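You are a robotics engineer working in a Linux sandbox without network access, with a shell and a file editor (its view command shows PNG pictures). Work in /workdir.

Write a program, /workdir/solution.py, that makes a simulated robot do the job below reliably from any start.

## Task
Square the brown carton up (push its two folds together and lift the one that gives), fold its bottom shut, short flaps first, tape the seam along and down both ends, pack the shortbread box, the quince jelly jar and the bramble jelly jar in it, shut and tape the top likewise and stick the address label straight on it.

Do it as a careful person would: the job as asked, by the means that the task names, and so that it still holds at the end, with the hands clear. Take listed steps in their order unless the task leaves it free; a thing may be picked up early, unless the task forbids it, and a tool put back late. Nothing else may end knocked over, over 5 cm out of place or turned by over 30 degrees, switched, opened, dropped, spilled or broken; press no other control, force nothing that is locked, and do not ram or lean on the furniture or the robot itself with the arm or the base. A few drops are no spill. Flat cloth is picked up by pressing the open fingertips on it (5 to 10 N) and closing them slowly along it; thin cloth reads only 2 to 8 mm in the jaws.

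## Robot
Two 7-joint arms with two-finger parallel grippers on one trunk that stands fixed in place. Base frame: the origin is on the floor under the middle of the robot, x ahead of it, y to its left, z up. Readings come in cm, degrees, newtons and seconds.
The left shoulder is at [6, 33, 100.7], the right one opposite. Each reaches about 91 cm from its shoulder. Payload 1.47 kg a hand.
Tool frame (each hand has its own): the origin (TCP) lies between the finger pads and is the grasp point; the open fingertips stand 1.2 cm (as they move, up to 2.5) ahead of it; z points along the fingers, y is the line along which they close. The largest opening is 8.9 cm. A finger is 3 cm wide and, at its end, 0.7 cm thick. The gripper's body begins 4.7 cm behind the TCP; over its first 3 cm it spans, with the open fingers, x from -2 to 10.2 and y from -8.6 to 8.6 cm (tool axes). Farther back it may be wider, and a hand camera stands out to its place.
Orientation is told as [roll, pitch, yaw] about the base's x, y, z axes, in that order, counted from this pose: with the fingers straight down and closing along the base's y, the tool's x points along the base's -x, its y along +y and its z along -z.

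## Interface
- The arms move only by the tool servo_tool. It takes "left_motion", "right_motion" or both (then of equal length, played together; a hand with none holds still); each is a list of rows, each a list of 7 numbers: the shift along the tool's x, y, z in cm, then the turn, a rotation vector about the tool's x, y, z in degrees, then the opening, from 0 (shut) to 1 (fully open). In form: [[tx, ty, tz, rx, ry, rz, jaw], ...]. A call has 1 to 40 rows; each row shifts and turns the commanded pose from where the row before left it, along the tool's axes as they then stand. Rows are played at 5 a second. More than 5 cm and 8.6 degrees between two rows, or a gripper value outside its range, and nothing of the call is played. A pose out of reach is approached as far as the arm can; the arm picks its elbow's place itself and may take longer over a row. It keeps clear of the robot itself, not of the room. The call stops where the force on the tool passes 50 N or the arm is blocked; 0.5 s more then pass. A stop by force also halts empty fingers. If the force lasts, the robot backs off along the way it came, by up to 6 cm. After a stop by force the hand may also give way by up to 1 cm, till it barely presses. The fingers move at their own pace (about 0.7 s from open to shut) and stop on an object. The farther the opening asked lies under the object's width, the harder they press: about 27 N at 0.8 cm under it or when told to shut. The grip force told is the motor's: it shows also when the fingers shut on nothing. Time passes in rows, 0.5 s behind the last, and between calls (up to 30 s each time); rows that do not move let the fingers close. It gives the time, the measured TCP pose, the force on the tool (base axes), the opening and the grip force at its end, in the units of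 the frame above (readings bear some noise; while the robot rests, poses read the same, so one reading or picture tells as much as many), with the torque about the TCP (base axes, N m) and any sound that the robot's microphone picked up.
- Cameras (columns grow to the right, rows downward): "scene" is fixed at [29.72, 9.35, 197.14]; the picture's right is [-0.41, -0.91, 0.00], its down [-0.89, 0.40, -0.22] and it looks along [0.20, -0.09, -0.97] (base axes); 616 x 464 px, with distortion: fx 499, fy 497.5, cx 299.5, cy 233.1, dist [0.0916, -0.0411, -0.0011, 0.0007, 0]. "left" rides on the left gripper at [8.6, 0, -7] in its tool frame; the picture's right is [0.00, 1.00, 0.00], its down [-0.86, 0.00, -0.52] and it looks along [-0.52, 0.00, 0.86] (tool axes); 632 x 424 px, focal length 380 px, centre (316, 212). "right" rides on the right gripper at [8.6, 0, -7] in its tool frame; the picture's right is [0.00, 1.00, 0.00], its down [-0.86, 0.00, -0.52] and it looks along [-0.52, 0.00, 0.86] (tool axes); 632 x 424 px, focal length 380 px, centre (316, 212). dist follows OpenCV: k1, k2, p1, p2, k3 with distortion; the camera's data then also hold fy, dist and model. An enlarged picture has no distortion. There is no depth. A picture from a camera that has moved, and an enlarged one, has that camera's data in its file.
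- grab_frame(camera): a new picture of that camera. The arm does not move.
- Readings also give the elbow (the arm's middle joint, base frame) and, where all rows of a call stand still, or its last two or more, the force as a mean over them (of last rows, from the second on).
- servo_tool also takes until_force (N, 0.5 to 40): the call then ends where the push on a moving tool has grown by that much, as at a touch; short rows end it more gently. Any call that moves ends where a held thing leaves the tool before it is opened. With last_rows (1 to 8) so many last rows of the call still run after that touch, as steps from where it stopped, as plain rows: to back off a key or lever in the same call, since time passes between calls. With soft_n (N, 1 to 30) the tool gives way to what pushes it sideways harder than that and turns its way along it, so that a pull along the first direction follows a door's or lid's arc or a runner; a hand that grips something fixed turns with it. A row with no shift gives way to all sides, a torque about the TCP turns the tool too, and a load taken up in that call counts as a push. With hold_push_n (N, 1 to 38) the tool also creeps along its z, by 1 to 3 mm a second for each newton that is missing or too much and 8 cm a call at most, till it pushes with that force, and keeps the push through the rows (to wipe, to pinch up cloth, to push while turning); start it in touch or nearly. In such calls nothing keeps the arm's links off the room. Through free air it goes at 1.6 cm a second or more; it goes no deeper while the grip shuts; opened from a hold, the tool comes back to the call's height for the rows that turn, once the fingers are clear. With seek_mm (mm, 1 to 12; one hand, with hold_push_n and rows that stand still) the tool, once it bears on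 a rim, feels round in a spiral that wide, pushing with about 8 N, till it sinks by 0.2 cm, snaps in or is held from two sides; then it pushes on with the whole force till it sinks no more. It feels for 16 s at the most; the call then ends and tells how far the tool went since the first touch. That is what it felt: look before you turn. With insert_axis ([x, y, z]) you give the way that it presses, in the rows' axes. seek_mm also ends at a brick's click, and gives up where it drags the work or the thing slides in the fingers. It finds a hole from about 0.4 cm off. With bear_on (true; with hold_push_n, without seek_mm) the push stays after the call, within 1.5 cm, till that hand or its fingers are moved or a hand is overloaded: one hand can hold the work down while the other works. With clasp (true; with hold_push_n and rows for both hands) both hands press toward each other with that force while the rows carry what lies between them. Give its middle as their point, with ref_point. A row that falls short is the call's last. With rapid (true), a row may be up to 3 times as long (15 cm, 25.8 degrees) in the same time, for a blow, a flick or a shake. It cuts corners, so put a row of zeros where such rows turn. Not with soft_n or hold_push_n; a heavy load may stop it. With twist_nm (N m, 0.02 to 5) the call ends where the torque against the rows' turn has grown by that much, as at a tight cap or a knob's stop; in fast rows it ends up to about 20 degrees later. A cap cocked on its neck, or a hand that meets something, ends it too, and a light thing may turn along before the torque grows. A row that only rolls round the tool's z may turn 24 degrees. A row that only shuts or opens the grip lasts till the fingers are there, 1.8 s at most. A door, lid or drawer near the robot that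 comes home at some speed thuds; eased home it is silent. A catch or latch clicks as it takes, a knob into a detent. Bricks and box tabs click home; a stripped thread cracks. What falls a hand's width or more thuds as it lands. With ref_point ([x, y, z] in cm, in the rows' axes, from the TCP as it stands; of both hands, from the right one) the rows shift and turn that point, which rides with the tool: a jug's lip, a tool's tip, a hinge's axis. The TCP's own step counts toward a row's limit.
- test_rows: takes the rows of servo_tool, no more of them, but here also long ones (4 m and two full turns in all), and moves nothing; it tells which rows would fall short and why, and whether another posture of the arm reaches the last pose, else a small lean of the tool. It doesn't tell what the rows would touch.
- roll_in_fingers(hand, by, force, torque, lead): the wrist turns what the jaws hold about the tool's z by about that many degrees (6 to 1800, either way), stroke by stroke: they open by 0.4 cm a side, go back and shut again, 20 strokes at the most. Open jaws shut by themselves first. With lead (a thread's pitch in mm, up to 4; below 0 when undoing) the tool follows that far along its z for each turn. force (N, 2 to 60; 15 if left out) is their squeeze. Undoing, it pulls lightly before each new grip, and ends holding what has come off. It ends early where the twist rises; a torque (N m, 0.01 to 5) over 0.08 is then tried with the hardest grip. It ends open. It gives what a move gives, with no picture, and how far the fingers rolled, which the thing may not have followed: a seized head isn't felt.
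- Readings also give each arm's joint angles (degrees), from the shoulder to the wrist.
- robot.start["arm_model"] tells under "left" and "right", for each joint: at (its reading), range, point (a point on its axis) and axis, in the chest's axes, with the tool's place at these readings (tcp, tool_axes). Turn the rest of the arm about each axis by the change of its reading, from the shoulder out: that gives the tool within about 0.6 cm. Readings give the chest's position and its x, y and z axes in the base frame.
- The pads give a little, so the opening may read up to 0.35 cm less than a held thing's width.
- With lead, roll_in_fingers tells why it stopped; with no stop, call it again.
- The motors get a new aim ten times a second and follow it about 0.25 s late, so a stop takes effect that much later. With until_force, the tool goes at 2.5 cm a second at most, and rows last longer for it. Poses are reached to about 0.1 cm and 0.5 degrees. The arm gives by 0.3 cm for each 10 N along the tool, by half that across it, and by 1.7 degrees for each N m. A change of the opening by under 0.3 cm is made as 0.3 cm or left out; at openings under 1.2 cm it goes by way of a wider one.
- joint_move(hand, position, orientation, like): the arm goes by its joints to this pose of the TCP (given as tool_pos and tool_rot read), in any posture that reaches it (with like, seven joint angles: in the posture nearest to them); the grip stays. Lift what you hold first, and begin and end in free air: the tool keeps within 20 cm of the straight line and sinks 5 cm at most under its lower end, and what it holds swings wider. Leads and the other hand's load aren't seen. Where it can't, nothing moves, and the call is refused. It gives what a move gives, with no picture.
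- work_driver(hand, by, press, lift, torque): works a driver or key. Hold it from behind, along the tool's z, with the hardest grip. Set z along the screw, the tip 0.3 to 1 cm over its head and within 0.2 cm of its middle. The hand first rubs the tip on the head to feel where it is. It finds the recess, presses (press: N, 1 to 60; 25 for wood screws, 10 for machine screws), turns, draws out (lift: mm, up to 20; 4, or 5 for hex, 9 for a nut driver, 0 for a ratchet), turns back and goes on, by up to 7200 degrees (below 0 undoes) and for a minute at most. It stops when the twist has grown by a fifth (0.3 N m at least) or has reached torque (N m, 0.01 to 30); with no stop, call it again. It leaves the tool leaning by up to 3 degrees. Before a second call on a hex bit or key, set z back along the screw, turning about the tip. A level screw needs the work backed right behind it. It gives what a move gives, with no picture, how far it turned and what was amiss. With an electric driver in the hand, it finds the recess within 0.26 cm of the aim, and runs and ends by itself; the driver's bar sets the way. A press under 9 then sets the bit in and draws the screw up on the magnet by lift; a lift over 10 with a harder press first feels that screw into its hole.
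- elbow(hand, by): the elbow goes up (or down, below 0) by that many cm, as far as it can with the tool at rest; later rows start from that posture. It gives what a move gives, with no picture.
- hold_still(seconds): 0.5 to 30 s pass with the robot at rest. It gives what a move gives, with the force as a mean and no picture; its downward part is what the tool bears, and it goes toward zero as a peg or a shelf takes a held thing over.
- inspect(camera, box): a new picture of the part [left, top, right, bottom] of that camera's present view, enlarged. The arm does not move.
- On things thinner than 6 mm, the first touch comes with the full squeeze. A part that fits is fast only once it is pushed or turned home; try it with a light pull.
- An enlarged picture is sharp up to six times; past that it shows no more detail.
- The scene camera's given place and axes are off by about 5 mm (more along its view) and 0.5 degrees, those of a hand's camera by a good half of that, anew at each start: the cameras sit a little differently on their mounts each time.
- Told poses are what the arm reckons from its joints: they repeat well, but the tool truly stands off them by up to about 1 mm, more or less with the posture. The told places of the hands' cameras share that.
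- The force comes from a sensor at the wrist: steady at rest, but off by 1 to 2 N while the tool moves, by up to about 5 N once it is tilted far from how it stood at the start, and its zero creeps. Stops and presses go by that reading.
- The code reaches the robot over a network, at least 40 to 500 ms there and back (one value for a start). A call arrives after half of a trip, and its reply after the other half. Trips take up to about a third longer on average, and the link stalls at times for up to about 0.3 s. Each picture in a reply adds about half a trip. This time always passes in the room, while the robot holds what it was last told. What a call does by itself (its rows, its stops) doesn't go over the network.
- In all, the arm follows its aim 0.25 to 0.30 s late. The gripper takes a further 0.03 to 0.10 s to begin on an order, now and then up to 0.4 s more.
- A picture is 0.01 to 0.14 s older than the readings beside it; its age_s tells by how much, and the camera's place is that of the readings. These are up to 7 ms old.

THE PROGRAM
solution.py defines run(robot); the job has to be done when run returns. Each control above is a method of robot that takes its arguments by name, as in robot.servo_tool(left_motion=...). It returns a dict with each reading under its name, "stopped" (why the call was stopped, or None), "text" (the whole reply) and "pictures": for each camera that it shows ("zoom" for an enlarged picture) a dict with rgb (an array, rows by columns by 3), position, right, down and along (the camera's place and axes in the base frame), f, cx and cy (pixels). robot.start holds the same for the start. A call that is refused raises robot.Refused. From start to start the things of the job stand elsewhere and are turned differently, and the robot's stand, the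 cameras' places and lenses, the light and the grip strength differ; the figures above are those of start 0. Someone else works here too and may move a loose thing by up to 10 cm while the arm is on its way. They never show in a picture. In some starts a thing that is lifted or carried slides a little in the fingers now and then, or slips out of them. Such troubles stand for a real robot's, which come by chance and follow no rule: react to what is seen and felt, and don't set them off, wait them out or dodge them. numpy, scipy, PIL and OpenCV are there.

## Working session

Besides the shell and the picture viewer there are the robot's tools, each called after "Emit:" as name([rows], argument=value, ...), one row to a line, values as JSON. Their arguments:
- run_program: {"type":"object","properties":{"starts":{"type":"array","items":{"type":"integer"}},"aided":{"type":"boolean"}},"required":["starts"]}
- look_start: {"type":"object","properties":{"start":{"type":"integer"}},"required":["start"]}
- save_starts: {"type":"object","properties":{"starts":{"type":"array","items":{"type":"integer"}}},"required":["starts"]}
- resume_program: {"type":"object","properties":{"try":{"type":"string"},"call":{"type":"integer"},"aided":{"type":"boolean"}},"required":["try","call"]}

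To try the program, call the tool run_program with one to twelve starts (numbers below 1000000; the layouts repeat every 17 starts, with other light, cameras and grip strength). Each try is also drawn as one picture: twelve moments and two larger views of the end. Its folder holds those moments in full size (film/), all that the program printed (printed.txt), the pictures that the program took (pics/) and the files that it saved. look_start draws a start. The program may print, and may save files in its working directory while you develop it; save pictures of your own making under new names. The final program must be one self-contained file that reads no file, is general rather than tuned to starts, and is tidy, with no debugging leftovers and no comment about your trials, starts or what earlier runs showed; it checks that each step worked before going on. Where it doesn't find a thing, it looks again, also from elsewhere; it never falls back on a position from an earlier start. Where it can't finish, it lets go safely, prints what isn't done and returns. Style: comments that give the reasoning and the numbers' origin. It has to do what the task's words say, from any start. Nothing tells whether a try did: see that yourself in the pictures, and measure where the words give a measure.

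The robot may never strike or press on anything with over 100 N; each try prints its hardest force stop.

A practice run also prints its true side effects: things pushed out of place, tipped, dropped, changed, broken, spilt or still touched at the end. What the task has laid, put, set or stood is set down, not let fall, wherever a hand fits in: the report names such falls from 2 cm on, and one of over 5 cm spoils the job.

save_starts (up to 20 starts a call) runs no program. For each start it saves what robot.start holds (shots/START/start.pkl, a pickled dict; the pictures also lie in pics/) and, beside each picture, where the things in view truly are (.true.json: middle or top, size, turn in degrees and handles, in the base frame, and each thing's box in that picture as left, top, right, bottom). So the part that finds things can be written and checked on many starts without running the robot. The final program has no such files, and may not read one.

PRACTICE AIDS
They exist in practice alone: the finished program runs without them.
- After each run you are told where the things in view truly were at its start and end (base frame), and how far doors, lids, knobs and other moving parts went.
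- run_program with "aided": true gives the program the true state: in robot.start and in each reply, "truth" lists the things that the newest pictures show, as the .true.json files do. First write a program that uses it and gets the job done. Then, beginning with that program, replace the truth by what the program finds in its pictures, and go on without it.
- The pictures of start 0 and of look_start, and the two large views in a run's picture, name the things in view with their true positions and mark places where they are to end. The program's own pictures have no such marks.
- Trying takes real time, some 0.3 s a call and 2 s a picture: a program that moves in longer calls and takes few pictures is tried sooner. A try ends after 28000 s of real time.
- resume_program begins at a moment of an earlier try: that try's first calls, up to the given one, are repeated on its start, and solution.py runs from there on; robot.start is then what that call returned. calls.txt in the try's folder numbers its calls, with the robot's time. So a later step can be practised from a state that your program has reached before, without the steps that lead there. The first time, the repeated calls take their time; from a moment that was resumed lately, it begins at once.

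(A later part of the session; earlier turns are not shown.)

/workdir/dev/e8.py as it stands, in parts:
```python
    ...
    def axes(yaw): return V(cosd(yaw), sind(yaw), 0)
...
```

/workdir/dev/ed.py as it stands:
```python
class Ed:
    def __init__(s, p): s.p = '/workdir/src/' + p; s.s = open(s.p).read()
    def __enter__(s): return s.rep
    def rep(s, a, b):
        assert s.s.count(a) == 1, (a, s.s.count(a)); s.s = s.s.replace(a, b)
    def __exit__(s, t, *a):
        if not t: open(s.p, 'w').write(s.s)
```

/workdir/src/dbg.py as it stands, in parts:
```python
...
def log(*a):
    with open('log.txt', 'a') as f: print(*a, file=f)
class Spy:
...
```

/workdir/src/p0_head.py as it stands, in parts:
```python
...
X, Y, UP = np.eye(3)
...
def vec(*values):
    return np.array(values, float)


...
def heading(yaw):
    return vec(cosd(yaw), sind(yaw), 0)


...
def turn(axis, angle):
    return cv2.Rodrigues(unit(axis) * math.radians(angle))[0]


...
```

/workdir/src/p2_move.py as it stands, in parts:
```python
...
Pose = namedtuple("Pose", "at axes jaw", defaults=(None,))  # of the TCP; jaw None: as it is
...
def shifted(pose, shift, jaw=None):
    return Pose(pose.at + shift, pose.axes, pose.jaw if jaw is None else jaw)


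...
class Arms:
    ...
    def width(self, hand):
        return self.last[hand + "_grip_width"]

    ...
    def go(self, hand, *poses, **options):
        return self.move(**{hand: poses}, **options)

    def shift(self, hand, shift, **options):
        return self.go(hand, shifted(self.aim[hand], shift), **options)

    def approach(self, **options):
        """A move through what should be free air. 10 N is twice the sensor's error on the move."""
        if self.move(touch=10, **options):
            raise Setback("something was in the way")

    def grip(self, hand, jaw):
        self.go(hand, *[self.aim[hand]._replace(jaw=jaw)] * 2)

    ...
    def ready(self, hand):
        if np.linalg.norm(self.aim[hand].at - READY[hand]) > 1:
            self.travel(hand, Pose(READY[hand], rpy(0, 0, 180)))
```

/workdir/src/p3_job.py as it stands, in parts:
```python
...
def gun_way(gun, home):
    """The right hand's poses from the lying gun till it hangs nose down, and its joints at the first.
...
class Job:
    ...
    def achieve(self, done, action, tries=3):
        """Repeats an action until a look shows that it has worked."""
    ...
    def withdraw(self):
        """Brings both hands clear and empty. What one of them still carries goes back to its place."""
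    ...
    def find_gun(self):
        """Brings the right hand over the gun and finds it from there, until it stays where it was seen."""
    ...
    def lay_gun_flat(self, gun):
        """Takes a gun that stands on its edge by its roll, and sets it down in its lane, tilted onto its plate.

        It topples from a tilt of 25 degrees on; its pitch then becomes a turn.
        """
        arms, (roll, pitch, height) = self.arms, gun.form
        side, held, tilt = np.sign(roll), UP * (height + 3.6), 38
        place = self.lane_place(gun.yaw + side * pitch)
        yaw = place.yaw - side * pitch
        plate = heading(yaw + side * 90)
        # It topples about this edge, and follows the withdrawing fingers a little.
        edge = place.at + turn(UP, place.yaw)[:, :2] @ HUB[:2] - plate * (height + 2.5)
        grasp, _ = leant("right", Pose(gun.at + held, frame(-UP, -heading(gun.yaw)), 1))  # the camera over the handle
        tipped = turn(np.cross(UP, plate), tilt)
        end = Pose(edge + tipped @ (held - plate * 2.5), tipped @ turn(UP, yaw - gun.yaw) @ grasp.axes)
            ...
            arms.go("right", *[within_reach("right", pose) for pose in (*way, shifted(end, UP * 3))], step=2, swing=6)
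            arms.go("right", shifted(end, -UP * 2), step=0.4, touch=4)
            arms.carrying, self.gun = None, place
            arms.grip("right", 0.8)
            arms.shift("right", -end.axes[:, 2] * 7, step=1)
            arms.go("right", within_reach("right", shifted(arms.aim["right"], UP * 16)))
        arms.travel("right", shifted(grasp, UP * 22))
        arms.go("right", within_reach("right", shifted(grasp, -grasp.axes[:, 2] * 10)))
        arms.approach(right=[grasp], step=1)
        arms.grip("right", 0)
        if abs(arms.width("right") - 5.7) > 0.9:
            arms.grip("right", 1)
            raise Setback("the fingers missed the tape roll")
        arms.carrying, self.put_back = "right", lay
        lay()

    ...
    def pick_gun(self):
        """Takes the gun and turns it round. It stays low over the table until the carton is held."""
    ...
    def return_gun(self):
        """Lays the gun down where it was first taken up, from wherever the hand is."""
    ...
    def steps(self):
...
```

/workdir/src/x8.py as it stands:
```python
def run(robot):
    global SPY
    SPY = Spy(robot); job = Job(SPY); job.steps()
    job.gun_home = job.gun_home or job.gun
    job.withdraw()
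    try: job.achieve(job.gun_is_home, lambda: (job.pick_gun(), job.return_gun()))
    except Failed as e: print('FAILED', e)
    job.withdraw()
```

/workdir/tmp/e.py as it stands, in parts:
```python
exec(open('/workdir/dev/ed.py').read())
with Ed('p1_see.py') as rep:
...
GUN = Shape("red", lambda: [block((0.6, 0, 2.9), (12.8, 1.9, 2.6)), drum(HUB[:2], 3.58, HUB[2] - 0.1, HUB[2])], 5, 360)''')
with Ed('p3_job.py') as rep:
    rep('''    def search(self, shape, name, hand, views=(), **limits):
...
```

```bash
cd /workdir; python - <<'E'
exec(open('/workdir/dev/ed.py').read())
with Ed('p3_job.py') as rep:
    rep('''UP * (height + 3.6), 38''','''UP * (height + 2.5), 38''')
    rep('''        arms.approach(right=[grasp], step=1)
        arms.grip("right", 0)
        if abs(arms.width("right") - 5.7)''','''        arms.go("right", grasp, step=0.7, touch=4)  # as deep as the plate lets the fingers go
        arms.grip("right", 0)
        if abs(arms.width("right") - 5.7)''')
E
cat > src/x9.py <<'E'
def run(robot):
    global SPY
    SPY = Spy(robot); job = Job(SPY); job.steps(); arms = job.arms
    job.withdraw()
    for side, spin, dx in CASES:
        job.find_gun(); job.gun_home = job.gun_home or job.gun
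        g = job.gun; p = gun_way(g, g)[0][0]
        arms.go("right", shifted(p, UP * 7)); arms.go("right", p, step=1); arms.grip("right", 0)
        R = turn(UP, spin) @ turn(heading(g.yaw), side * 76)
        R = turn(np.cross(heading(g.yaw + spin), UP), 8 if side < 0 else 3) @ R
        q = Pose(vec(p.at[0] + dx, p.at[1] + 3 * side, job.table + 14), R @ p.axes)
        arms.go("right", shifted(p, UP * 14), q, step=2, swing=6)
        arms.go("right", shifted(q, -UP * 12), step=0.5, touch=3)
        arms.grip("right", 0.5); arms.shift("right", -q.axes[:, 2] * 8, step=1); arms.shift("right", UP * 22); arms.ready("right")
        log('==== case', side, spin)
        try: job.achieve(job.gun_is_home, lambda: (job.pick_gun(), job.return_gun()))
        except Failed as e: print('FAILED', e)
        job.withdraw()
CASES = [(1, 0, 0), (-1, 0, 0), (1, 25, 3), (-1, -15, 3)]
E
src/mk from=091:117:1 x9.py
```

```text
091_start117 call 29
```

```bash
cd /workdir; src/mk from=085:27:1 x9.py
```

```text
085_start27 call 29
```

Emit:
resume_program(try="085_start27", call=29)

```text
start 27: the program crashed; ended at 154 s after 41 calls; force stops 0; side effects: none; picture: runs/099_start27/film.png
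truly, at the start (base frame, cm): brown carton middle [69.6, 13.1, 74.2], turned -93.0 degrees; shortbread box middle [74.4, 40.1, 76.2], turned 44.0 degrees; brown carton inside top [65.7, 13.2, 80.3], turned -93.0 degrees; quince jelly jar middle [71.7, 29.5, 77.0], turned 78.0 degrees; bramble jelly jar middle [59.6, 46.8, 77.0], turned 139.0 degrees; address label middle [72.6, -37.1, 81.5], turned -77.0 degrees; brown carton back bottom flap middle [61.4, 1.4, 75.0], turned to 0.0 degrees (shut 90.0, open 0.0); brown carton back wall middle [69.1, 1.1, 75.0], turned to 178.0 degrees (shut 90.0, open 0.0); brown carton front bottom flap middle [62.0, 13.4, 74.2], turned to 0.0 degrees (shut 90.0, open 0.0); red tape gun middle [71.9, -18.8, 76.9], turned 5.0 degrees; brown carton left bottom flap middle [62.6, 17.9, 74.8], turned to 0.0 degrees (shut 90.0, open 0.0); brown carton back top flap middle [76.7, 0.7, 75.0], turned to 0.0 degrees (shut 90.0, open 0.0); brown carton left wall middle [69.8, 17.6, 74.8], turned to 2.0 degrees (shut 90.0, open 0.0)
truly, at the end (base frame, cm): brown carton middle [69.6, 13.1, 74.2], turned -93.0 degrees; shortbread box middle [74.4, 40.1, 76.2], turned 44.0 degrees; brown carton inside top [65.7, 13.2, 80.3], turned -93.0 degrees; quince jelly jar middle [69.4, 49.5, 77.0], turned 78.0 degrees; bramble jelly jar middle [59.6, 46.8, 77.0], turned 139.0 degrees; address label middle [72.6, -37.1, 81.5], turned -77.0 degrees; red tape gun middle [71.8, -18.3, 76.9], turned 4.0 degrees; brown carton right wall middle [68.9, -3.5, 74.4], turned to 2.0 degrees (shut 90.0, open 0.0); brown carton right bottom flap middle [61.6, -3.1, 74.4], turned to -0.0 degrees (shut 90.0, open 0.0); brown carton right top flap middle [76.1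, -3.8, 74.4], turned to -0.0 degrees (shut 90.0, open 0.0); brown carton back wall middle [69.1, 1.1, 75.0], turned to 178.0 degrees (shut 90.0, open 0.0); label stand middle [75.2, -36.5, 77.7], turned -77.0 degrees; brown carton back bottom flap middle [61.4, 1.4, 75.0], turned to 0.0 degrees (shut 90.0, open 0.0); brown carton back top flap middle [76.7, 0.7, 75.0], turned to 0.0 degrees (shut 90.0, open 0.0); brown carton left bottom flap middle [62.6, 17.9, 74.8], turned to 0.0 degrees (shut 90.0, open 0.0); brown carton front bottom flap middle [62.0, 13.4, 74.2], turned to 0.0 degrees (shut 90.0, open 0.0)
truly, parts that move: brown carton back bottom flap turns from 90 (shut) to 0 (open) degrees: 0 at the start, 0 to 0 on the way, 0 at the end; brown carton back wall turns from 90 (shut) to 0 (open) degrees: 178 at the start, 178 to 178 on the way, 178 at the end; brown carton front bottom flap turns from 90 (shut) to 0 (open) degrees: 0 at the start, 0 to 0 on the way, 0 at the end; brown carton left bottom flap turns from 90 (shut) to 0 (open) degrees: 0 at the start, 0 to 0 on the way, 0 at the end; brown carton back top flap turns from 90 (shut) to 0 (open) degrees: 0 at the start, 0 to 0 on the way, 0 at the end; brown carton left wall turns from 90 (shut) to 0 (open) degrees: 2 at the start, 2 to 2 on the way, 2 at the end; brown carton left top flap turns from 90 (shut) to 0 (open) degrees: 0 at the start, 0 to 0 on the way, 0 at the end; brown carton front top flap turns from 90 (shut) to 0 (open) degrees: 0 at the start, 0 to 0 on the way, 0 at the end
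Traceback (most recent call last):
  File "solution.py", line 2015, in run
    arms.go("right", shifted(p, UP * 14), q, step=2, swing=6)
    ~~~~~~~^^^^^^^^^^^^^^^^^^^^^^^^^^^^^^^^^^^^^^^^^^^^^^^^^^
  File "solution.py", line 569, in go
    return self.move(**{hand: poses}, **options)
           ~~~~~~~~~^^^^^^^^^^^^^^^^^^^^^^^^^^^^
  File "solution.py", line 559, in move
    raise Setback("the arm met something or fell short")
<run_path>.Setback: the arm met something or fell short
```

```bash
cd /workdir; grep -v "FIT card" runs/099*/log.txt | sed -e 's/ j [-0-9,]*//' | grep -E "FIT|!!|lay|REFUSED|stopped|reach|thud|====" | awk '/FIT gun/{m=$NF; sub("m","",m); if(m<0.38) next} 1' | cut -c1-130 | head -90
```

```text
   FIT red lv5.0 [] -> [62.56, -21.06] 4.6 [] m0.97
39 [79] run:2016 R 65.4,-17.9,83.0 F 2,0,-0 w5.3 stopped in row 12 (right hand): the force on the tool changed by as much as was a
==== case 1 0
   FIT red lv5.0 [] -> [62.51, -20.76] 3.9 [] m0.95
   FIT red lv5.0 [] -> [62.53, -20.74] 3.9 [] m0.95
54 [117] run:2016 R 65.4,-23.5,82.9 F -0,-1,-0 w5.3 stopped in row 12 (right hand): the force on the tool changed by as much as wa
==== case -1 0
   FIT red lv5.0 [] -> [62.53, -20.57] 3.8 [] m0.96
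   FIT red lv5.0 [] -> [62.5, -20.56] 3.7 [] m0.95
68 [152] run:2015 R 67.7,-18.0,88.5 F 2,1,-0 w5.3 right hand out of reach, approached as far as the arm can: row 19 (row 19: joint
69 [153] run:2015 R 67.7,-18.0,88.5 F 2,1,-0 w5.3 right hand out of reach, approached as far as the arm can: row 1 (row 1: joint 7
70 [154] run:2015 R 67.6,-17.9,88.6 F 2,1,0 w5.3 right hand out of reach, approached as far as the arm can: row 1 (row 1: joint 7 
```

```bash
cd /workdir; sed -i 's/arms.grip("right", 0)$/arms.grip("right", 0); p = p._replace(jaw=0)/; s/(1, 25, 3)/(1, -20, 3)/' src/x9.py; src/mk from=085:27:1 x9.py
```

```text
085_start27 call 29
```

Emit:
resume_program(try="085_start27", call=29)

```text
start 27: the program crashed; ended at 88 s after 14 calls; force stops 0; side effects: none; picture: runs/100_start27/film.png
truly, at the start (base frame, cm): brown carton middle [69.6, 13.1, 74.2], turned -93.0 degrees; shortbread box middle [74.4, 40.1, 76.2], turned 44.0 degrees; brown carton inside top [65.7, 13.2, 80.3], turned -93.0 degrees; quince jelly jar middle [71.7, 29.5, 77.0], turned 78.0 degrees; bramble jelly jar middle [59.6, 46.8, 77.0], turned 139.0 degrees; address label middle [72.6, -37.1, 81.5], turned -77.0 degrees; brown carton back bottom flap middle [61.4, 1.4, 75.0], turned to 0.0 degrees (shut 90.0, open 0.0); brown carton back wall middle [69.1, 1.1, 75.0], turned to 178.0 degrees (shut 90.0, open 0.0); brown carton front bottom flap middle [62.0, 13.4, 74.2], turned to 0.0 degrees (shut 90.0, open 0.0); red tape gun middle [71.9, -18.8, 76.9], turned 5.0 degrees; brown carton left bottom flap middle [62.6, 17.9, 74.8], turned to 0.0 degrees (shut 90.0, open 0.0); brown carton back top flap middle [76.7, 0.7, 75.0], turned to 0.0 degrees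 (shut 90.0, open 0.0); brown carton left wall middle [69.8, 17.6, 74.8], turned to 2.0 degrees (shut 90.0, open 0.0)
truly, at the end (base frame, cm): shortbread box middle [74.4, 40.1, 76.2], turned 44.0 degrees; brown carton inside top [65.7, 12.9, 81.1], turned -93.0 degrees; quince jelly jar middle [69.4, 49.5, 77.0], turned 78.0 degrees; bramble jelly jar middle [59.6, 46.8, 77.0], turned 139.0 degrees; address label middle [72.6, -37.1, 81.5], turned -77.0 degrees; red tape gun middle [68.8, -3.6, 90.1], turned 9.0 degrees; brown carton back bottom flap middle [61.5, 1.4, 75.2], turned to 0.0 degrees (shut 90.0, open 0.0); brown carton back wall middle [69.1, 1.0, 75.1], turned to 178.0 degrees (shut 90.0, open 0.0); brown carton back top flap middle [76.7, 0.7, 75.0], turned to -0.1 degrees (shut 90.0, open 0.0); brown carton left bottom flap middle [62.6, 17.8, 75.8], turned to 0.1 degrees (shut 90.0, open 0.0); brown carton front bottom flap middle [62.0, 13.4, 75.0], turned to -0.0 degrees (shut 90.0, open 0.0); brown carton left wall middle [69.8, 17.5, 75.7], turned to 2.0 degrees (shut 90.0, open 0.0); brown carton front top flap middle [77.3, 12.7, 74.8], turned to 0.1 degrees (shut 90.0, open 0.0); brown carton left top flap middle [77.1, 17.2, 75.6], turned to 0.1 degrees (shut 90.0, open 0.0); label stand middle [75.2, -36.5, 77.7], turned -77.0 degrees
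truly, parts that move: brown carton back bottom flap turns from 90 (shut) to 0 (open) degrees: 0 at the start, 0 to 0 on the way, 0 at the end; brown carton back wall turns from 90 (shut) to 0 (open) degrees: 178 at the start, 178 to 178 on the way, 178 at the end; brown carton front bottom flap turns from 90 (shut) to 0 (open) degrees: 0 at the start, 0 to 0 on the way, -0 at the end; brown carton left bottom flap turns from 90 (shut) to 0 (open) degrees: 0 at the start, 0 to 0.1 on the way, 0.1 at the end; brown carton back top flap turns from 90 (shut) to 0 (open) degrees: 0 at the start, -0.1 to 0 on the way, -0.1 at the end; brown carton left wall turns from 90 (shut) to 0 (open) degrees: 2 at the start, 2 to 2 on the way, 2 at the end; brown carton left top flap turns from 90 (shut) to 0 (open) degrees: 0 at the start, 0 to 0.1 on the way, 0.1 at the end; brown carton right bottom flap turns from 90 (shut) to 0 (open) degrees: -0 at the start, -0 to -0 on the way, -0 at the end
Traceback (most recent call last):
  File "solution.py", line 2017, in run
    arms.grip("right", 0.5); arms.shift("right", -q.axes[:, 2] * 8, step=1); arms.shift("right", UP * 22); arms.ready("right")
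                                                                                                           ~~~~~~~~~~^^^^^^^^^
  File "solution.py", line 626, in ready
    self.travel(hand, Pose(READY[hand], rpy(0, 0, 180)))
    ~~~~~~~~~~~^^^^^^^^^^^^^^^^^^^^^^^^^^^^^^^^^^^^^^^^^
  File "solution.py", line 616, in travel
    raise Setback(f"the arm was stopped: {stop}")
<run_path>.Setback: the arm was stopped: stopped (right hand): the held thing left the tool; the commanded pose is now the measured one
```

```bash
cd /workdir; grep -v "FIT card" runs/100*/log.txt | sed -e 's/ j [-0-9,]*//' | grep -E "FIT|!!|lay|REFUSED|stopped|reach|thud|====" | awk '/FIT gun/{m=$NF; sub("m","",m); if(m<0.38) next} 1' | cut -c1-130 | head -90
```

```text
   FIT red lv5.0 [] -> [62.55, -21.12] 4.8 [] m0.96
39 [80] run:2016 R 65.4,-17.9,82.3 F 2,1,-5 w2.2 stopped in row 13 (right hand): the force on the tool changed by as much as was a
43 [88] run:2017 R 63.3,-8.2,101.4 F 0,3,-1 w4.5 stopped (right hand): the held thing left the tool
```

```bash
cd /workdir; python - <<'E'
s=open('/workdir/src/x9.py').read()
s=s.replace('arms.go("right", shifted(q, -UP * 12), step=0.5, touch=3)','arms.go("right", shifted(q, -UP * (9.3 if side > 0 else 7)), step=1)')
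s=s.replace('arms.grip("right", 0.5); arms.shift("right", -q.axes[:, 2] * 8, step=1)','arms.grip("right", 0.4); arms.shift("right", -q.axes[:, 2] * 10, step=3)')
s=s.replace('side * 76','side * 80')
open('/workdir/src/x9.py','w').write(s)
E
src/mk from=085:27:1 x9.py
```

```text
085_start27 call 29
```

Emit:
resume_program(try="085_start27", call=29)

```text
start 27: the program crashed; ended at 81 s after 12 calls; force stops 0; side effects: parcel gun is still touched; parcel label is still touched; picture: runs/101_start27/film.png
truly, at the start (base frame, cm): brown carton middle [69.6, 13.1, 74.2], turned -93.0 degrees; shortbread box middle [74.4, 40.1, 76.2], turned 44.0 degrees; brown carton inside top [65.7, 13.2, 80.3], turned -93.0 degrees; quince jelly jar middle [71.7, 29.5, 77.0], turned 78.0 degrees; bramble jelly jar middle [59.6, 46.8, 77.0], turned 139.0 degrees; address label middle [72.6, -37.1, 81.5], turned -77.0 degrees; brown carton back bottom flap middle [61.4, 1.4, 75.0], turned to 0.0 degrees (shut 90.0, open 0.0); brown carton back wall middle [69.1, 1.1, 75.0], turned to 178.0 degrees (shut 90.0, open 0.0); brown carton front bottom flap middle [62.0, 13.4, 74.2], turned to 0.0 degrees (shut 90.0, open 0.0); red tape gun middle [71.9, -18.8, 76.9], turned 5.0 degrees; brown carton left bottom flap middle [62.6, 17.9, 74.8], turned to 0.0 degrees (shut 90.0, open 0.0); brown carton back top flap middle [76.7, 0.7, 75.0], turned to 0.0 degrees (shut 90.0, open 0.0); brown carton left wall middle [69.8, 17.6, 74.8], turned to 2.0 degrees (shut 90.0, open 0.0)
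truly, at the end (base frame, cm): shortbread box middle [74.4, 40.1, 76.2], turned 44.0 degrees; brown carton inside top [65.7, 13.2, 80.3], turned -93.0 degrees; quince jelly jar middle [69.4, 49.5, 77.0], turned 78.0 degrees; bramble jelly jar middle [59.6, 46.8, 77.0], turned 139.0 degrees; address label middle [72.6, -37.1, 81.5], turned -77.0 degrees; red tape gun middle [71.9, -16.7, 84.5], turned 5.0 degrees; brown carton right wall middle [68.9, -3.5, 74.4], turned to 2.0 degrees (shut 90.0, open 0.0); brown carton right bottom flap middle [61.6, -3.1, 74.4], turned to -0.0 degrees (shut 90.0, open 0.0); brown carton right top flap middle [76.1, -3.8, 74.4], turned to -0.0 degrees (shut 90.0, open 0.0); brown carton back wall middle [69.1, 1.1, 75.0], turned to 178.0 degrees (shut 90.0, open 0.0); brown carton back bottom flap middle [61.4, 1.4, 75.0], turned to 0.0 degrees (shut 90.0, open 0.0); label stand middle [75.2, -36.5, 77.7], turned -77.0 degrees; brown carton back top flap middle [76.7, 0.7, 75.0], turned to 0.0 degrees (shut 90.0, open 0.0); brown carton front bottom flap middle [62.0, 13.4, 74.2], turned to 0.0 degrees (shut 90.0, open 0.0); brown carton front top flap middle [77.2, 12.7, 74.2], turned to 0.0 degrees (shut 90.0, open 0.0); brown carton left bottom flap middle [62.6, 17.9, 74.8], turned to 0.0 degrees (shut 90.0, open 0.0)
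truly, parts that move: brown carton back bottom flap turns from 90 (shut) to 0 (open) degrees: 0 at the start, 0 to 0 on the way, 0 at the end; brown carton back wall turns from 90 (shut) to 0 (open) degrees: 178 at the start, 178 to 178 on the way, 178 at the end; brown carton front bottom flap turns from 90 (shut) to 0 (open) degrees: 0 at the start, 0 to 0 on the way, 0 at the end; brown carton left bottom flap turns from 90 (shut) to 0 (open) degrees: 0 at the start, 0 to 0 on the way, 0 at the end; brown carton back top flap turns from 90 (shut) to 0 (open) degrees: 0 at the start, 0 to 0 on the way, 0 at the end; brown carton left wall turns from 90 (shut) to 0 (open) degrees: 2 at the start, 2 to 2 on the way, 2 at the end; brown carton left top flap turns from 90 (shut) to 0 (open) degrees: 0 at the start, 0 to 0 on the way, 0 at the end; brown carton right bottom flap turns from 90 (shut) to 0 (open) degrees: -0 at the start, -0 to -0 on the way, -0 at the end
Traceback (most recent call last):
  File "solution.py", line 2016, in run
    arms.go("right", shifted(q, -UP * (9.3 if side > 0 else 7)), step=1)
    ~~~~~~~^^^^^^^^^^^^^^^^^^^^^^^^^^^^^^^^^^^^^^^^^^^^^^^^^^^^^^^^^^^^^
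  File "solution.py", line 569, in go
    return self.move(**{hand: poses}, **options)
           ~~~~~~~~~^^^^^^^^^^^^^^^^^^^^^^^^^^^^
  File "solution.py", line 559, in move
    raise Setback("the arm met something or fell short")
<run_path>.Setback: the arm met something or fell short
```

```bash
cd /workdir; grep -v "FIT card" runs/101*/log.txt | sed -e 's/ j [-0-9,]*//' | grep -E "FIT|!!|lay|REFUSED|stopped|reach|thud|====" | awk '/FIT gun/{m=$NF; sub("m","",m); if(m<0.38) next} 1' | cut -c1-130 | head -90
```

```text
   FIT red lv5.0 [] -> [62.54, -21.12] 4.8 [] m0.96
39 [79] run:2016 R 65.4,-17.8,82.8 F 1,1,4 w2.2 right hand out of reach, approached as far as the arm can: row 7 (row 7: joint 2, 
40 [80] run:2016 R 65.4,-17.8,82.7 F 2,1,6 w2.2 right hand out of reach, approached as far as the arm can: row 1 (row 1: joint 2, 
41 [80] run:2016 R 65.4,-17.8,82.7 F 4,1,5 w2.2 right hand out of reach, approached as far as the arm can: row 1 (row 1: joint 2, 
```

```bash
cd /workdir; python - <<'E'
s=open('/workdir/src/x9.py').read()
s=s.replace('q = Pose(vec(p.at[0] + dx, p.at[1] + 3 * side, job.table + 14), R @ p.axes)','q = Pose(vec(dx, p.at[1] + 5, job.table + 14), R @ p.axes)')
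s=s.replace('shifted(p, UP * 14), q,','shifted(p, UP * 14), Pose(q.at, turn(UP, spin) @ p.axes), q,')
s=s[:s.index('CASES = [')]+'CASES = [(1, -95, 58), (1, -80, 60)]\n'
open('/workdir/src/x9.py','w').write(s)
E
src/mk from=085:27:1 x9.py
```

```text
085_start27 call 29
```

Emit:
resume_program(try="085_start27", call=29)

```text
start 27: the program crashed; ended at 83 s after 10 calls; force stops 1, the hardest at 50 N; side effects: parcel gun is still touched; picture: runs/102_start27/film.png
truly, at the start (base frame, cm): brown carton middle [69.6, 13.1, 74.2], turned -93.0 degrees; shortbread box middle [74.4, 40.1, 76.2], turned 44.0 degrees; brown carton inside top [65.7, 13.2, 80.3], turned -93.0 degrees; quince jelly jar middle [71.7, 29.5, 77.0], turned 78.0 degrees; bramble jelly jar middle [59.6, 46.8, 77.0], turned 139.0 degrees; address label middle [72.6, -37.1, 81.5], turned -77.0 degrees; brown carton back bottom flap middle [61.4, 1.4, 75.0], turned to 0.0 degrees (shut 90.0, open 0.0); brown carton back wall middle [69.1, 1.1, 75.0], turned to 178.0 degrees (shut 90.0, open 0.0); brown carton front bottom flap middle [62.0, 13.4, 74.2], turned to 0.0 degrees (shut 90.0, open 0.0); red tape gun middle [71.9, -18.8, 76.9], turned 5.0 degrees; brown carton left bottom flap middle [62.6, 17.9, 74.8], turned to 0.0 degrees (shut 90.0, open 0.0); brown carton back top flap middle [76.7, 0.7, 75.0], turned to 0.0 degrees (shut 90.0, open 0.0); brown carton left wall middle [69.8, 17.6, 74.8], turned to 2.0 degrees (shut 90.0, open 0.0)
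truly, at the end (base frame, cm): shortbread box middle [74.4, 40.1, 76.2], turned 44.0 degrees; brown carton inside top [65.7, 13.2, 80.3], turned -93.0 degrees; quince jelly jar middle [69.4, 49.5, 77.0], turned 78.0 degrees; bramble jelly jar middle [59.6, 46.8, 77.0], turned 139.0 degrees; address label middle [72.6, -37.1, 81.5], turned -77.0 degrees; red tape gun middle [58.5, -22.6, 81.4], turned -90.0 degrees; brown carton right bottom flap middle [61.6, -3.1, 74.4], turned to -0.0 degrees (shut 90.0, open 0.0); brown carton right wall middle [68.9, -3.5, 74.4], turned to 2.0 degrees (shut 90.0, open 0.0); brown carton back bottom flap middle [61.4, 1.4, 75.0], turned to 0.0 degrees (shut 90.0, open 0.0); brown carton back wall middle [69.1, 1.1, 75.0], turned to 178.0 degrees (shut 90.0, open 0.0); brown carton back top flap middle [76.7, 0.7, 75.0], turned to 0.0 degrees (shut 90.0, open 0.0); label stand middle [75.2, -36.5, 77.7], turned -77.0 degrees; brown carton front bottom flap middle [62.0, 13.4, 74.2], turned to 0.0 degrees (shut 90.0, open 0.0); brown carton left bottom flap middle [62.6, 17.9, 74.8], turned to 0.0 degrees (shut 90.0, open 0.0); brown carton front top flap middle [77.2, 12.7, 74.2], turned to 0.0 degrees (shut 90.0, open 0.0); brown carton left wall middle [69.8, 17.6, 74.8], turned to 2.0 degrees (shut 90.0, open 0.0)
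truly, parts that move: brown carton back bottom flap turns from 90 (shut) to 0 (open) degrees: 0 at the start, 0 to 0 on the way, 0 at the end; brown carton back wall turns from 90 (shut) to 0 (open) degrees: 178 at the start, 178 to 178 on the way, 178 at the end; brown carton front bottom flap turns from 90 (shut) to 0 (open) degrees: 0 at the start, 0 to 0 on the way, 0 at the end; brown carton left bottom flap turns from 90 (shut) to 0 (open) degrees: 0 at the start, 0 to 0 on the way, 0 at the end; brown carton back top flap turns from 90 (shut) to 0 (open) degrees: 0 at the start, 0 to 0 on the way, 0 at the end; brown carton left wall turns from 90 (shut) to 0 (open) degrees: 2 at the start, 2 to 2 on the way, 2 at the end; brown carton left top flap turns from 90 (shut) to 0 (open) degrees: 0 at the start, 0 to 0 on the way, 0 at the end; brown carton right bottom flap turns from 90 (shut) to 0 (open) degrees: -0 at the start, -0 to -0 on the way, -0 at the end
Traceback (most recent call last):
  File "solution.py", line 2016, in run
    arms.go("right", shifted(q, -UP * (9.3 if side > 0 else 7)), step=1)
    ~~~~~~~^^^^^^^^^^^^^^^^^^^^^^^^^^^^^^^^^^^^^^^^^^^^^^^^^^^^^^^^^^^^^
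  File "solution.py", line 569, in go
    return self.move(**{hand: poses}, **options)
           ~~~~~~~~~^^^^^^^^^^^^^^^^^^^^^^^^^^^^
  File "solution.py", line 557, in move
    raise Setback(f"the arm was stopped: {stop}")
<run_path>.Setback: the arm was stopped: stopped in row 10 (right hand): the force on the tool passed its limit at 50 N (the readings are from after the stop); the commanded pose is now the measured one
```

```bash
cd /workdir; grep -v "FIT card" runs/102*/log.txt | sed -e 's/ j [-0-9,]*//' | grep -E "FIT|!!|lay|REFUSED|stopped|reach|thud|====" | awk '/FIT gun/{m=$NF; sub("m","",m); if(m<0.38) next} 1' | cut -c1-130 | head -90
```

```text
   FIT red lv5.0 [] -> [62.53, -21.11] 4.7 [] m0.96
39 [82] run:2016 R 58.0,-15.9,79.4 F 1,-2,-3 w2.2 stopped in row 10 (right hand): the force on the tool passed its limit at 50 N (
```

```bash
cd /workdir; cat > src/x10.py <<'E'
def run(robot):
    global SPY
    SPY = Spy(robot); job = Job(SPY); job.steps(); arms = job.arms
    job.gun_home = job.gun; q = arms.aim["right"]
    arms.grip("right", 0.4); arms.shift("right", -q.axes[:, 2] * 10, step=3); arms.shift("right", UP * 22); arms.ready("right")
    try: job.achieve(job.gun_is_home, lambda: (job.pick_gun(), job.return_gun()))
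    except Failed as e: print('FAILED', e)
    job.withdraw()
E
src/mk from=085:27:1 x10.py
```

```text
085_start27 call 29
```

Emit:
resume_program(try="102_start27", call=39)

```text
start 27: the program crashed; ended at 90 s after 4 calls; force stops 1, the hardest at 50 N; side effects: none; picture: runs/103_start27/film.png
truly, at the start (base frame, cm): brown carton middle [69.6, 13.1, 74.2], turned -93.0 degrees; shortbread box middle [74.4, 40.1, 76.2], turned 44.0 degrees; brown carton inside top [65.7, 13.2, 80.3], turned -93.0 degrees; quince jelly jar middle [71.7, 29.5, 77.0], turned 78.0 degrees; bramble jelly jar middle [59.6, 46.8, 77.0], turned 139.0 degrees; address label middle [72.6, -37.1, 81.5], turned -77.0 degrees; brown carton back bottom flap middle [61.4, 1.4, 75.0], turned to 0.0 degrees (shut 90.0, open 0.0); brown carton back wall middle [69.1, 1.1, 75.0], turned to 178.0 degrees (shut 90.0, open 0.0); brown carton front bottom flap middle [62.0, 13.4, 74.2], turned to 0.0 degrees (shut 90.0, open 0.0); red tape gun middle [71.9, -18.8, 76.9], turned 5.0 degrees; brown carton left bottom flap middle [62.6, 17.9, 74.8], turned to 0.0 degrees (shut 90.0, open 0.0); brown carton back top flap middle [76.7, 0.7, 75.0], turned to 0.0 degrees (shut 90.0, open 0.0); brown carton left wall middle [69.8, 17.6, 74.8], turned to 2.0 degrees (shut 90.0, open 0.0)
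truly, at the end (base frame, cm): shortbread box middle [74.4, 40.1, 76.2], turned 44.0 degrees; brown carton inside top [65.7, 13.2, 80.3], turned -93.0 degrees; quince jelly jar middle [69.4, 49.5, 77.0], turned 78.0 degrees; bramble jelly jar middle [59.6, 46.8, 77.0], turned 139.0 degrees; address label middle [72.6, -37.1, 81.5], turned -77.0 degrees; red tape gun middle [62.1, -30.9, 79.8], turned 65.0 degrees; brown carton left bottom flap middle [62.6, 17.9, 74.8], turned to 0.0 degrees (shut 90.0, open 0.0); label stand middle [75.2, -36.5, 77.7], turned -77.0 degrees; brown carton front bottom flap middle [62.0, 13.4, 74.2], turned to 0.0 degrees (shut 90.0, open 0.0); brown carton left wall middle [69.8, 17.6, 74.8], turned to 2.0 degrees (shut 90.0, open 0.0); brown carton left top flap middle [77.1, 17.2, 74.8], turned to 0.0 degrees (shut 90.0, open 0.0); brown carton front top flap middle [77.2, 12.7, 74.2], turned to 0.0 degrees (shut 90.0, open 0.0); brown carton back bottom flap middle [61.4, 1.4, 75.0], turned to 0.0 degrees (shut 90.0, open 0.0)
truly, parts that move: brown carton back bottom flap turns from 90 (shut) to 0 (open) degrees: 0 at the start, 0 to 0 on the way, 0 at the end; brown carton back wall turns from 90 (shut) to 0 (open) degrees: 178 at the start, 178 to 178 on the way, 178 at the end; brown carton front bottom flap turns from 90 (shut) to 0 (open) degrees: 0 at the start, 0 to 0 on the way, 0 at the end; brown carton left bottom flap turns from 90 (shut) to 0 (open) degrees: 0 at the start, 0 to 0 on the way, 0 at the end; brown carton back top flap turns from 90 (shut) to 0 (open) degrees: 0 at the start, 0 to 0 on the way, 0 at the end; brown carton left wall turns from 90 (shut) to 0 (open) degrees: 2 at the start, 2 to 2 on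 the way, 2 at the end; brown carton left top flap turns from 90 (shut) to 0 (open) degrees: 0 at the start, 0 to 0 on the way, 0 at the end; brown carton right bottom flap turns from 90 (shut) to 0 (open) degrees: -0 at the start, -0 to -0 on the way, -0 at the end
Traceback (most recent call last):
  File "solution.py", line 2008, in run
    arms.grip("right", 0.4); arms.shift("right", -q.axes[:, 2] * 10, step=3); arms.shift("right", UP * 22); arms.ready("right")
                                                                                                            ~~~~~~~~~~^^^^^^^^^
  File "solution.py", line 626, in ready
    self.travel(hand, Pose(READY[hand], rpy(0, 0, 180)))
    ~~~~~~~~~~~^^^^^^^^^^^^^^^^^^^^^^^^^^^^^^^^^^^^^^^^^
  File "solution.py", line 616, in travel
    raise Setback(f"the arm was stopped: {stop}")
<run_path>.Setback: the arm was stopped: stopped (right hand): the held thing left the tool; the commanded pose is now the measured one
```

```bash
cd /workdir; grep -v "FIT card" runs/103*/log.txt | sed -e 's/ j [-0-9,]*//' | grep -E "FIT|!!|lay|REFUSED|stopped|reach|thud|====" | awk '/FIT gun/{m=$NF; sub("m","",m); if(m<0.3) next} 1' | cut -c1-130 | head -60
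```

```text
33 [90] run:2008 R 53.3,-35.8,106.3 F 1,-3,-1 w3.5 stopped (right hand): the held thing left the tool
```

```bash
cd /workdir; tail -2 runs/103*/calls.txt | cut -c1-100; src/mk from=085:27:1 x8.py
```

```text
42 87.0 s servo_tool
43 89.6 s joint_move
085_start27 call 29
```

Emit:
resume_program(try="103_start27", call=43)

```text
start 27: the program ran to its end; ended at 168 s after 31 calls; force stops 1, the hardest at 50 N; side effects: none; picture: runs/104_start27/film.png
truly, at the start (base frame, cm): brown carton middle [69.6, 13.1, 74.2], turned -93.0 degrees; shortbread box middle [74.4, 40.1, 76.2], turned 44.0 degrees; brown carton inside top [65.7, 13.2, 80.3], turned -93.0 degrees; quince jelly jar middle [71.7, 29.5, 77.0], turned 78.0 degrees; bramble jelly jar middle [59.6, 46.8, 77.0], turned 139.0 degrees; address label middle [72.6, -37.1, 81.5], turned -77.0 degrees; brown carton back bottom flap middle [61.4, 1.4, 75.0], turned to 0.0 degrees (shut 90.0, open 0.0); brown carton back wall middle [69.1, 1.1, 75.0], turned to 178.0 degrees (shut 90.0, open 0.0); brown carton front bottom flap middle [62.0, 13.4, 74.2], turned to 0.0 degrees (shut 90.0, open 0.0); red tape gun middle [71.9, -18.8, 76.9], turned 5.0 degrees; brown carton left bottom flap middle [62.6, 17.9, 74.8], turned to 0.0 degrees (shut 90.0, open 0.0); brown carton back top flap middle [76.7, 0.7, 75.0], turned to 0.0 degrees (shut 90.0, open 0.0); brown carton left wall middle [69.8, 17.6, 74.8], turned to 2.0 degrees (shut 90.0, open 0.0)
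truly, at the end (base frame, cm): shortbread box middle [74.4, 40.1, 76.2], turned 44.0 degrees; brown carton inside top [65.7, 13.2, 80.3], turned -93.0 degrees; quince jelly jar middle [69.4, 49.5, 77.0], turned 78.0 degrees; bramble jelly jar middle [59.6, 46.8, 77.0], turned 139.0 degrees; address label middle [72.6, -37.1, 81.5], turned -77.0 degrees; brown carton left bottom flap middle [62.6, 17.9, 74.8], turned to 0.0 degrees (shut 90.0, open 0.0); label stand middle [75.2, -36.5, 77.7], turned -77.0 degrees; red tape gun middle [69.7, -19.0, 76.9], turned 8.0 degrees; brown carton front bottom flap middle [62.0, 13.4, 74.2], turned to 0.0 degrees (shut 90.0, open 0.0); brown carton left wall middle [69.8, 17.6, 74.8], turned to 2.0 degrees (shut 90.0, open 0.0); brown carton left top flap middle [77.1, 17.2, 74.8], turned to 0.0 degrees (shut 90.0, open 0.0); brown carton right bottom flap middle [61.6, -3.1, 74.4], turned to -0.0 degrees (shut 90.0, open 0.0); brown carton front top flap middle [77.2, 12.7, 74.2], turned to 0.0 degrees (shut 90.0, open 0.0); brown carton back bottom flap middle [61.4, 1.4, 75.0], turned to 0.0 degrees (shut 90.0, open 0.0)
truly, parts that move: brown carton back bottom flap turns from 90 (shut) to 0 (open) degrees: 0 at the start, 0 to 0 on the way, 0 at the end; brown carton back wall turns from 90 (shut) to 0 (open) degrees: 178 at the start, 178 to 178 on the way, 178 at the end; brown carton front bottom flap turns from 90 (shut) to 0 (open) degrees: 0 at the start, 0 to 0 on the way, 0 at the end; brown carton left bottom flap turns from 90 (shut) to 0 (open) degrees: 0 at the start, 0 to 0 on the way, 0 at the end; brown carton back top flap turns from 90 (shut) to 0 (open) degrees: 0 at the start, 0 to 0 on the way,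 0 at the end; brown carton left wall turns from 90 (shut) to 0 (open) degrees: 2 at the start, 2 to 2 on the way, 2 at the end; brown carton front top flap turns from 90 (shut) to 0 (open) degrees: 0 at the start, 0 to 0 on the way, 0 at the end; brown carton left top flap turns from 90 (shut) to 0 (open) degrees: 0 at the start, 0 to 0 on the way, 0 at the end
```

```bash
cd /workdir; grep -v "FIT card" runs/104*/log.txt | sed -e 's/ j [-0-9,]*//' | grep -E "FIT|!!|lay|REFUSED|stopped|reach|thud|====" | awk '/FIT gun/{m=$NF; sub("m","",m); if(m<0.3) next} 1' | cut -c1-130 | head -60
```

```text
   FIT red lv5.0 [] -> [52.67, -27.67] -11.7 [] m0.31
   FIT gun lv2.9 [0.0, 0.0, 3.0] -> [65.97, -28.11] 37.9 [2.7, 0.9, 2.8] m0.62
   FIT gun lv5.3 [-90.0, 22.0, 5.0] -> [65.41, -28.05] 49.6 [-81.2, 20.8, 5.4] m0.30
   FIT gun lv5.3 [-90.0, 0.0, 5.0] -> [65.42, -27.87] 49.3 [-80.2, 18.1, 5.3] m0.30
   FIT gun lv5.9 [90.0, 7.0, 6.0] -> [65.41, -27.81] 53.4 [100.7, 0.6, 6.0] m0.38
   FIT gun lv6.1 [90.0, -20.0, 6.0] -> [67.01, -29.83] 33.6 [78.6, -15.2, 5.9] m0.34
   FIT gun lv2.9 [0.0, 0.0, 3.0] -> [66.1, -28.12] 37.1 [3.6, -1.5, 2.7] m0.71
   FIT gun lv5.9 [90.0, 7.0, 6.0] -> [66.89, -28.77] 43.0 [76.8, 3.9, 5.6] m0.32
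   FIT gun lv6.1 [90.0, -20.0, 6.0] -> [65.24, -27.6] 55.0 [102.8, -27.6, 5.9] m0.32
   FIT red lv5.0 [] -> [57.5, -38.26] 37.7 [] m0.91
53 [149] fetch_gun:1522 R 72.2,-18.3,81.9 F 1,0,2 w4.9 stopped in row 18 (right hand): the held thing left the tool
!!  Setback the tape gun is out of its lane ['attempt:834', 'gun_is_home:1723', 'find_gun:1429']
   FIT red lv5.0 [] -> [60.5, -21.76] 7.3 [] m0.95
```

```bash
cd /workdir; src/mk
```

```text
(no output)
```

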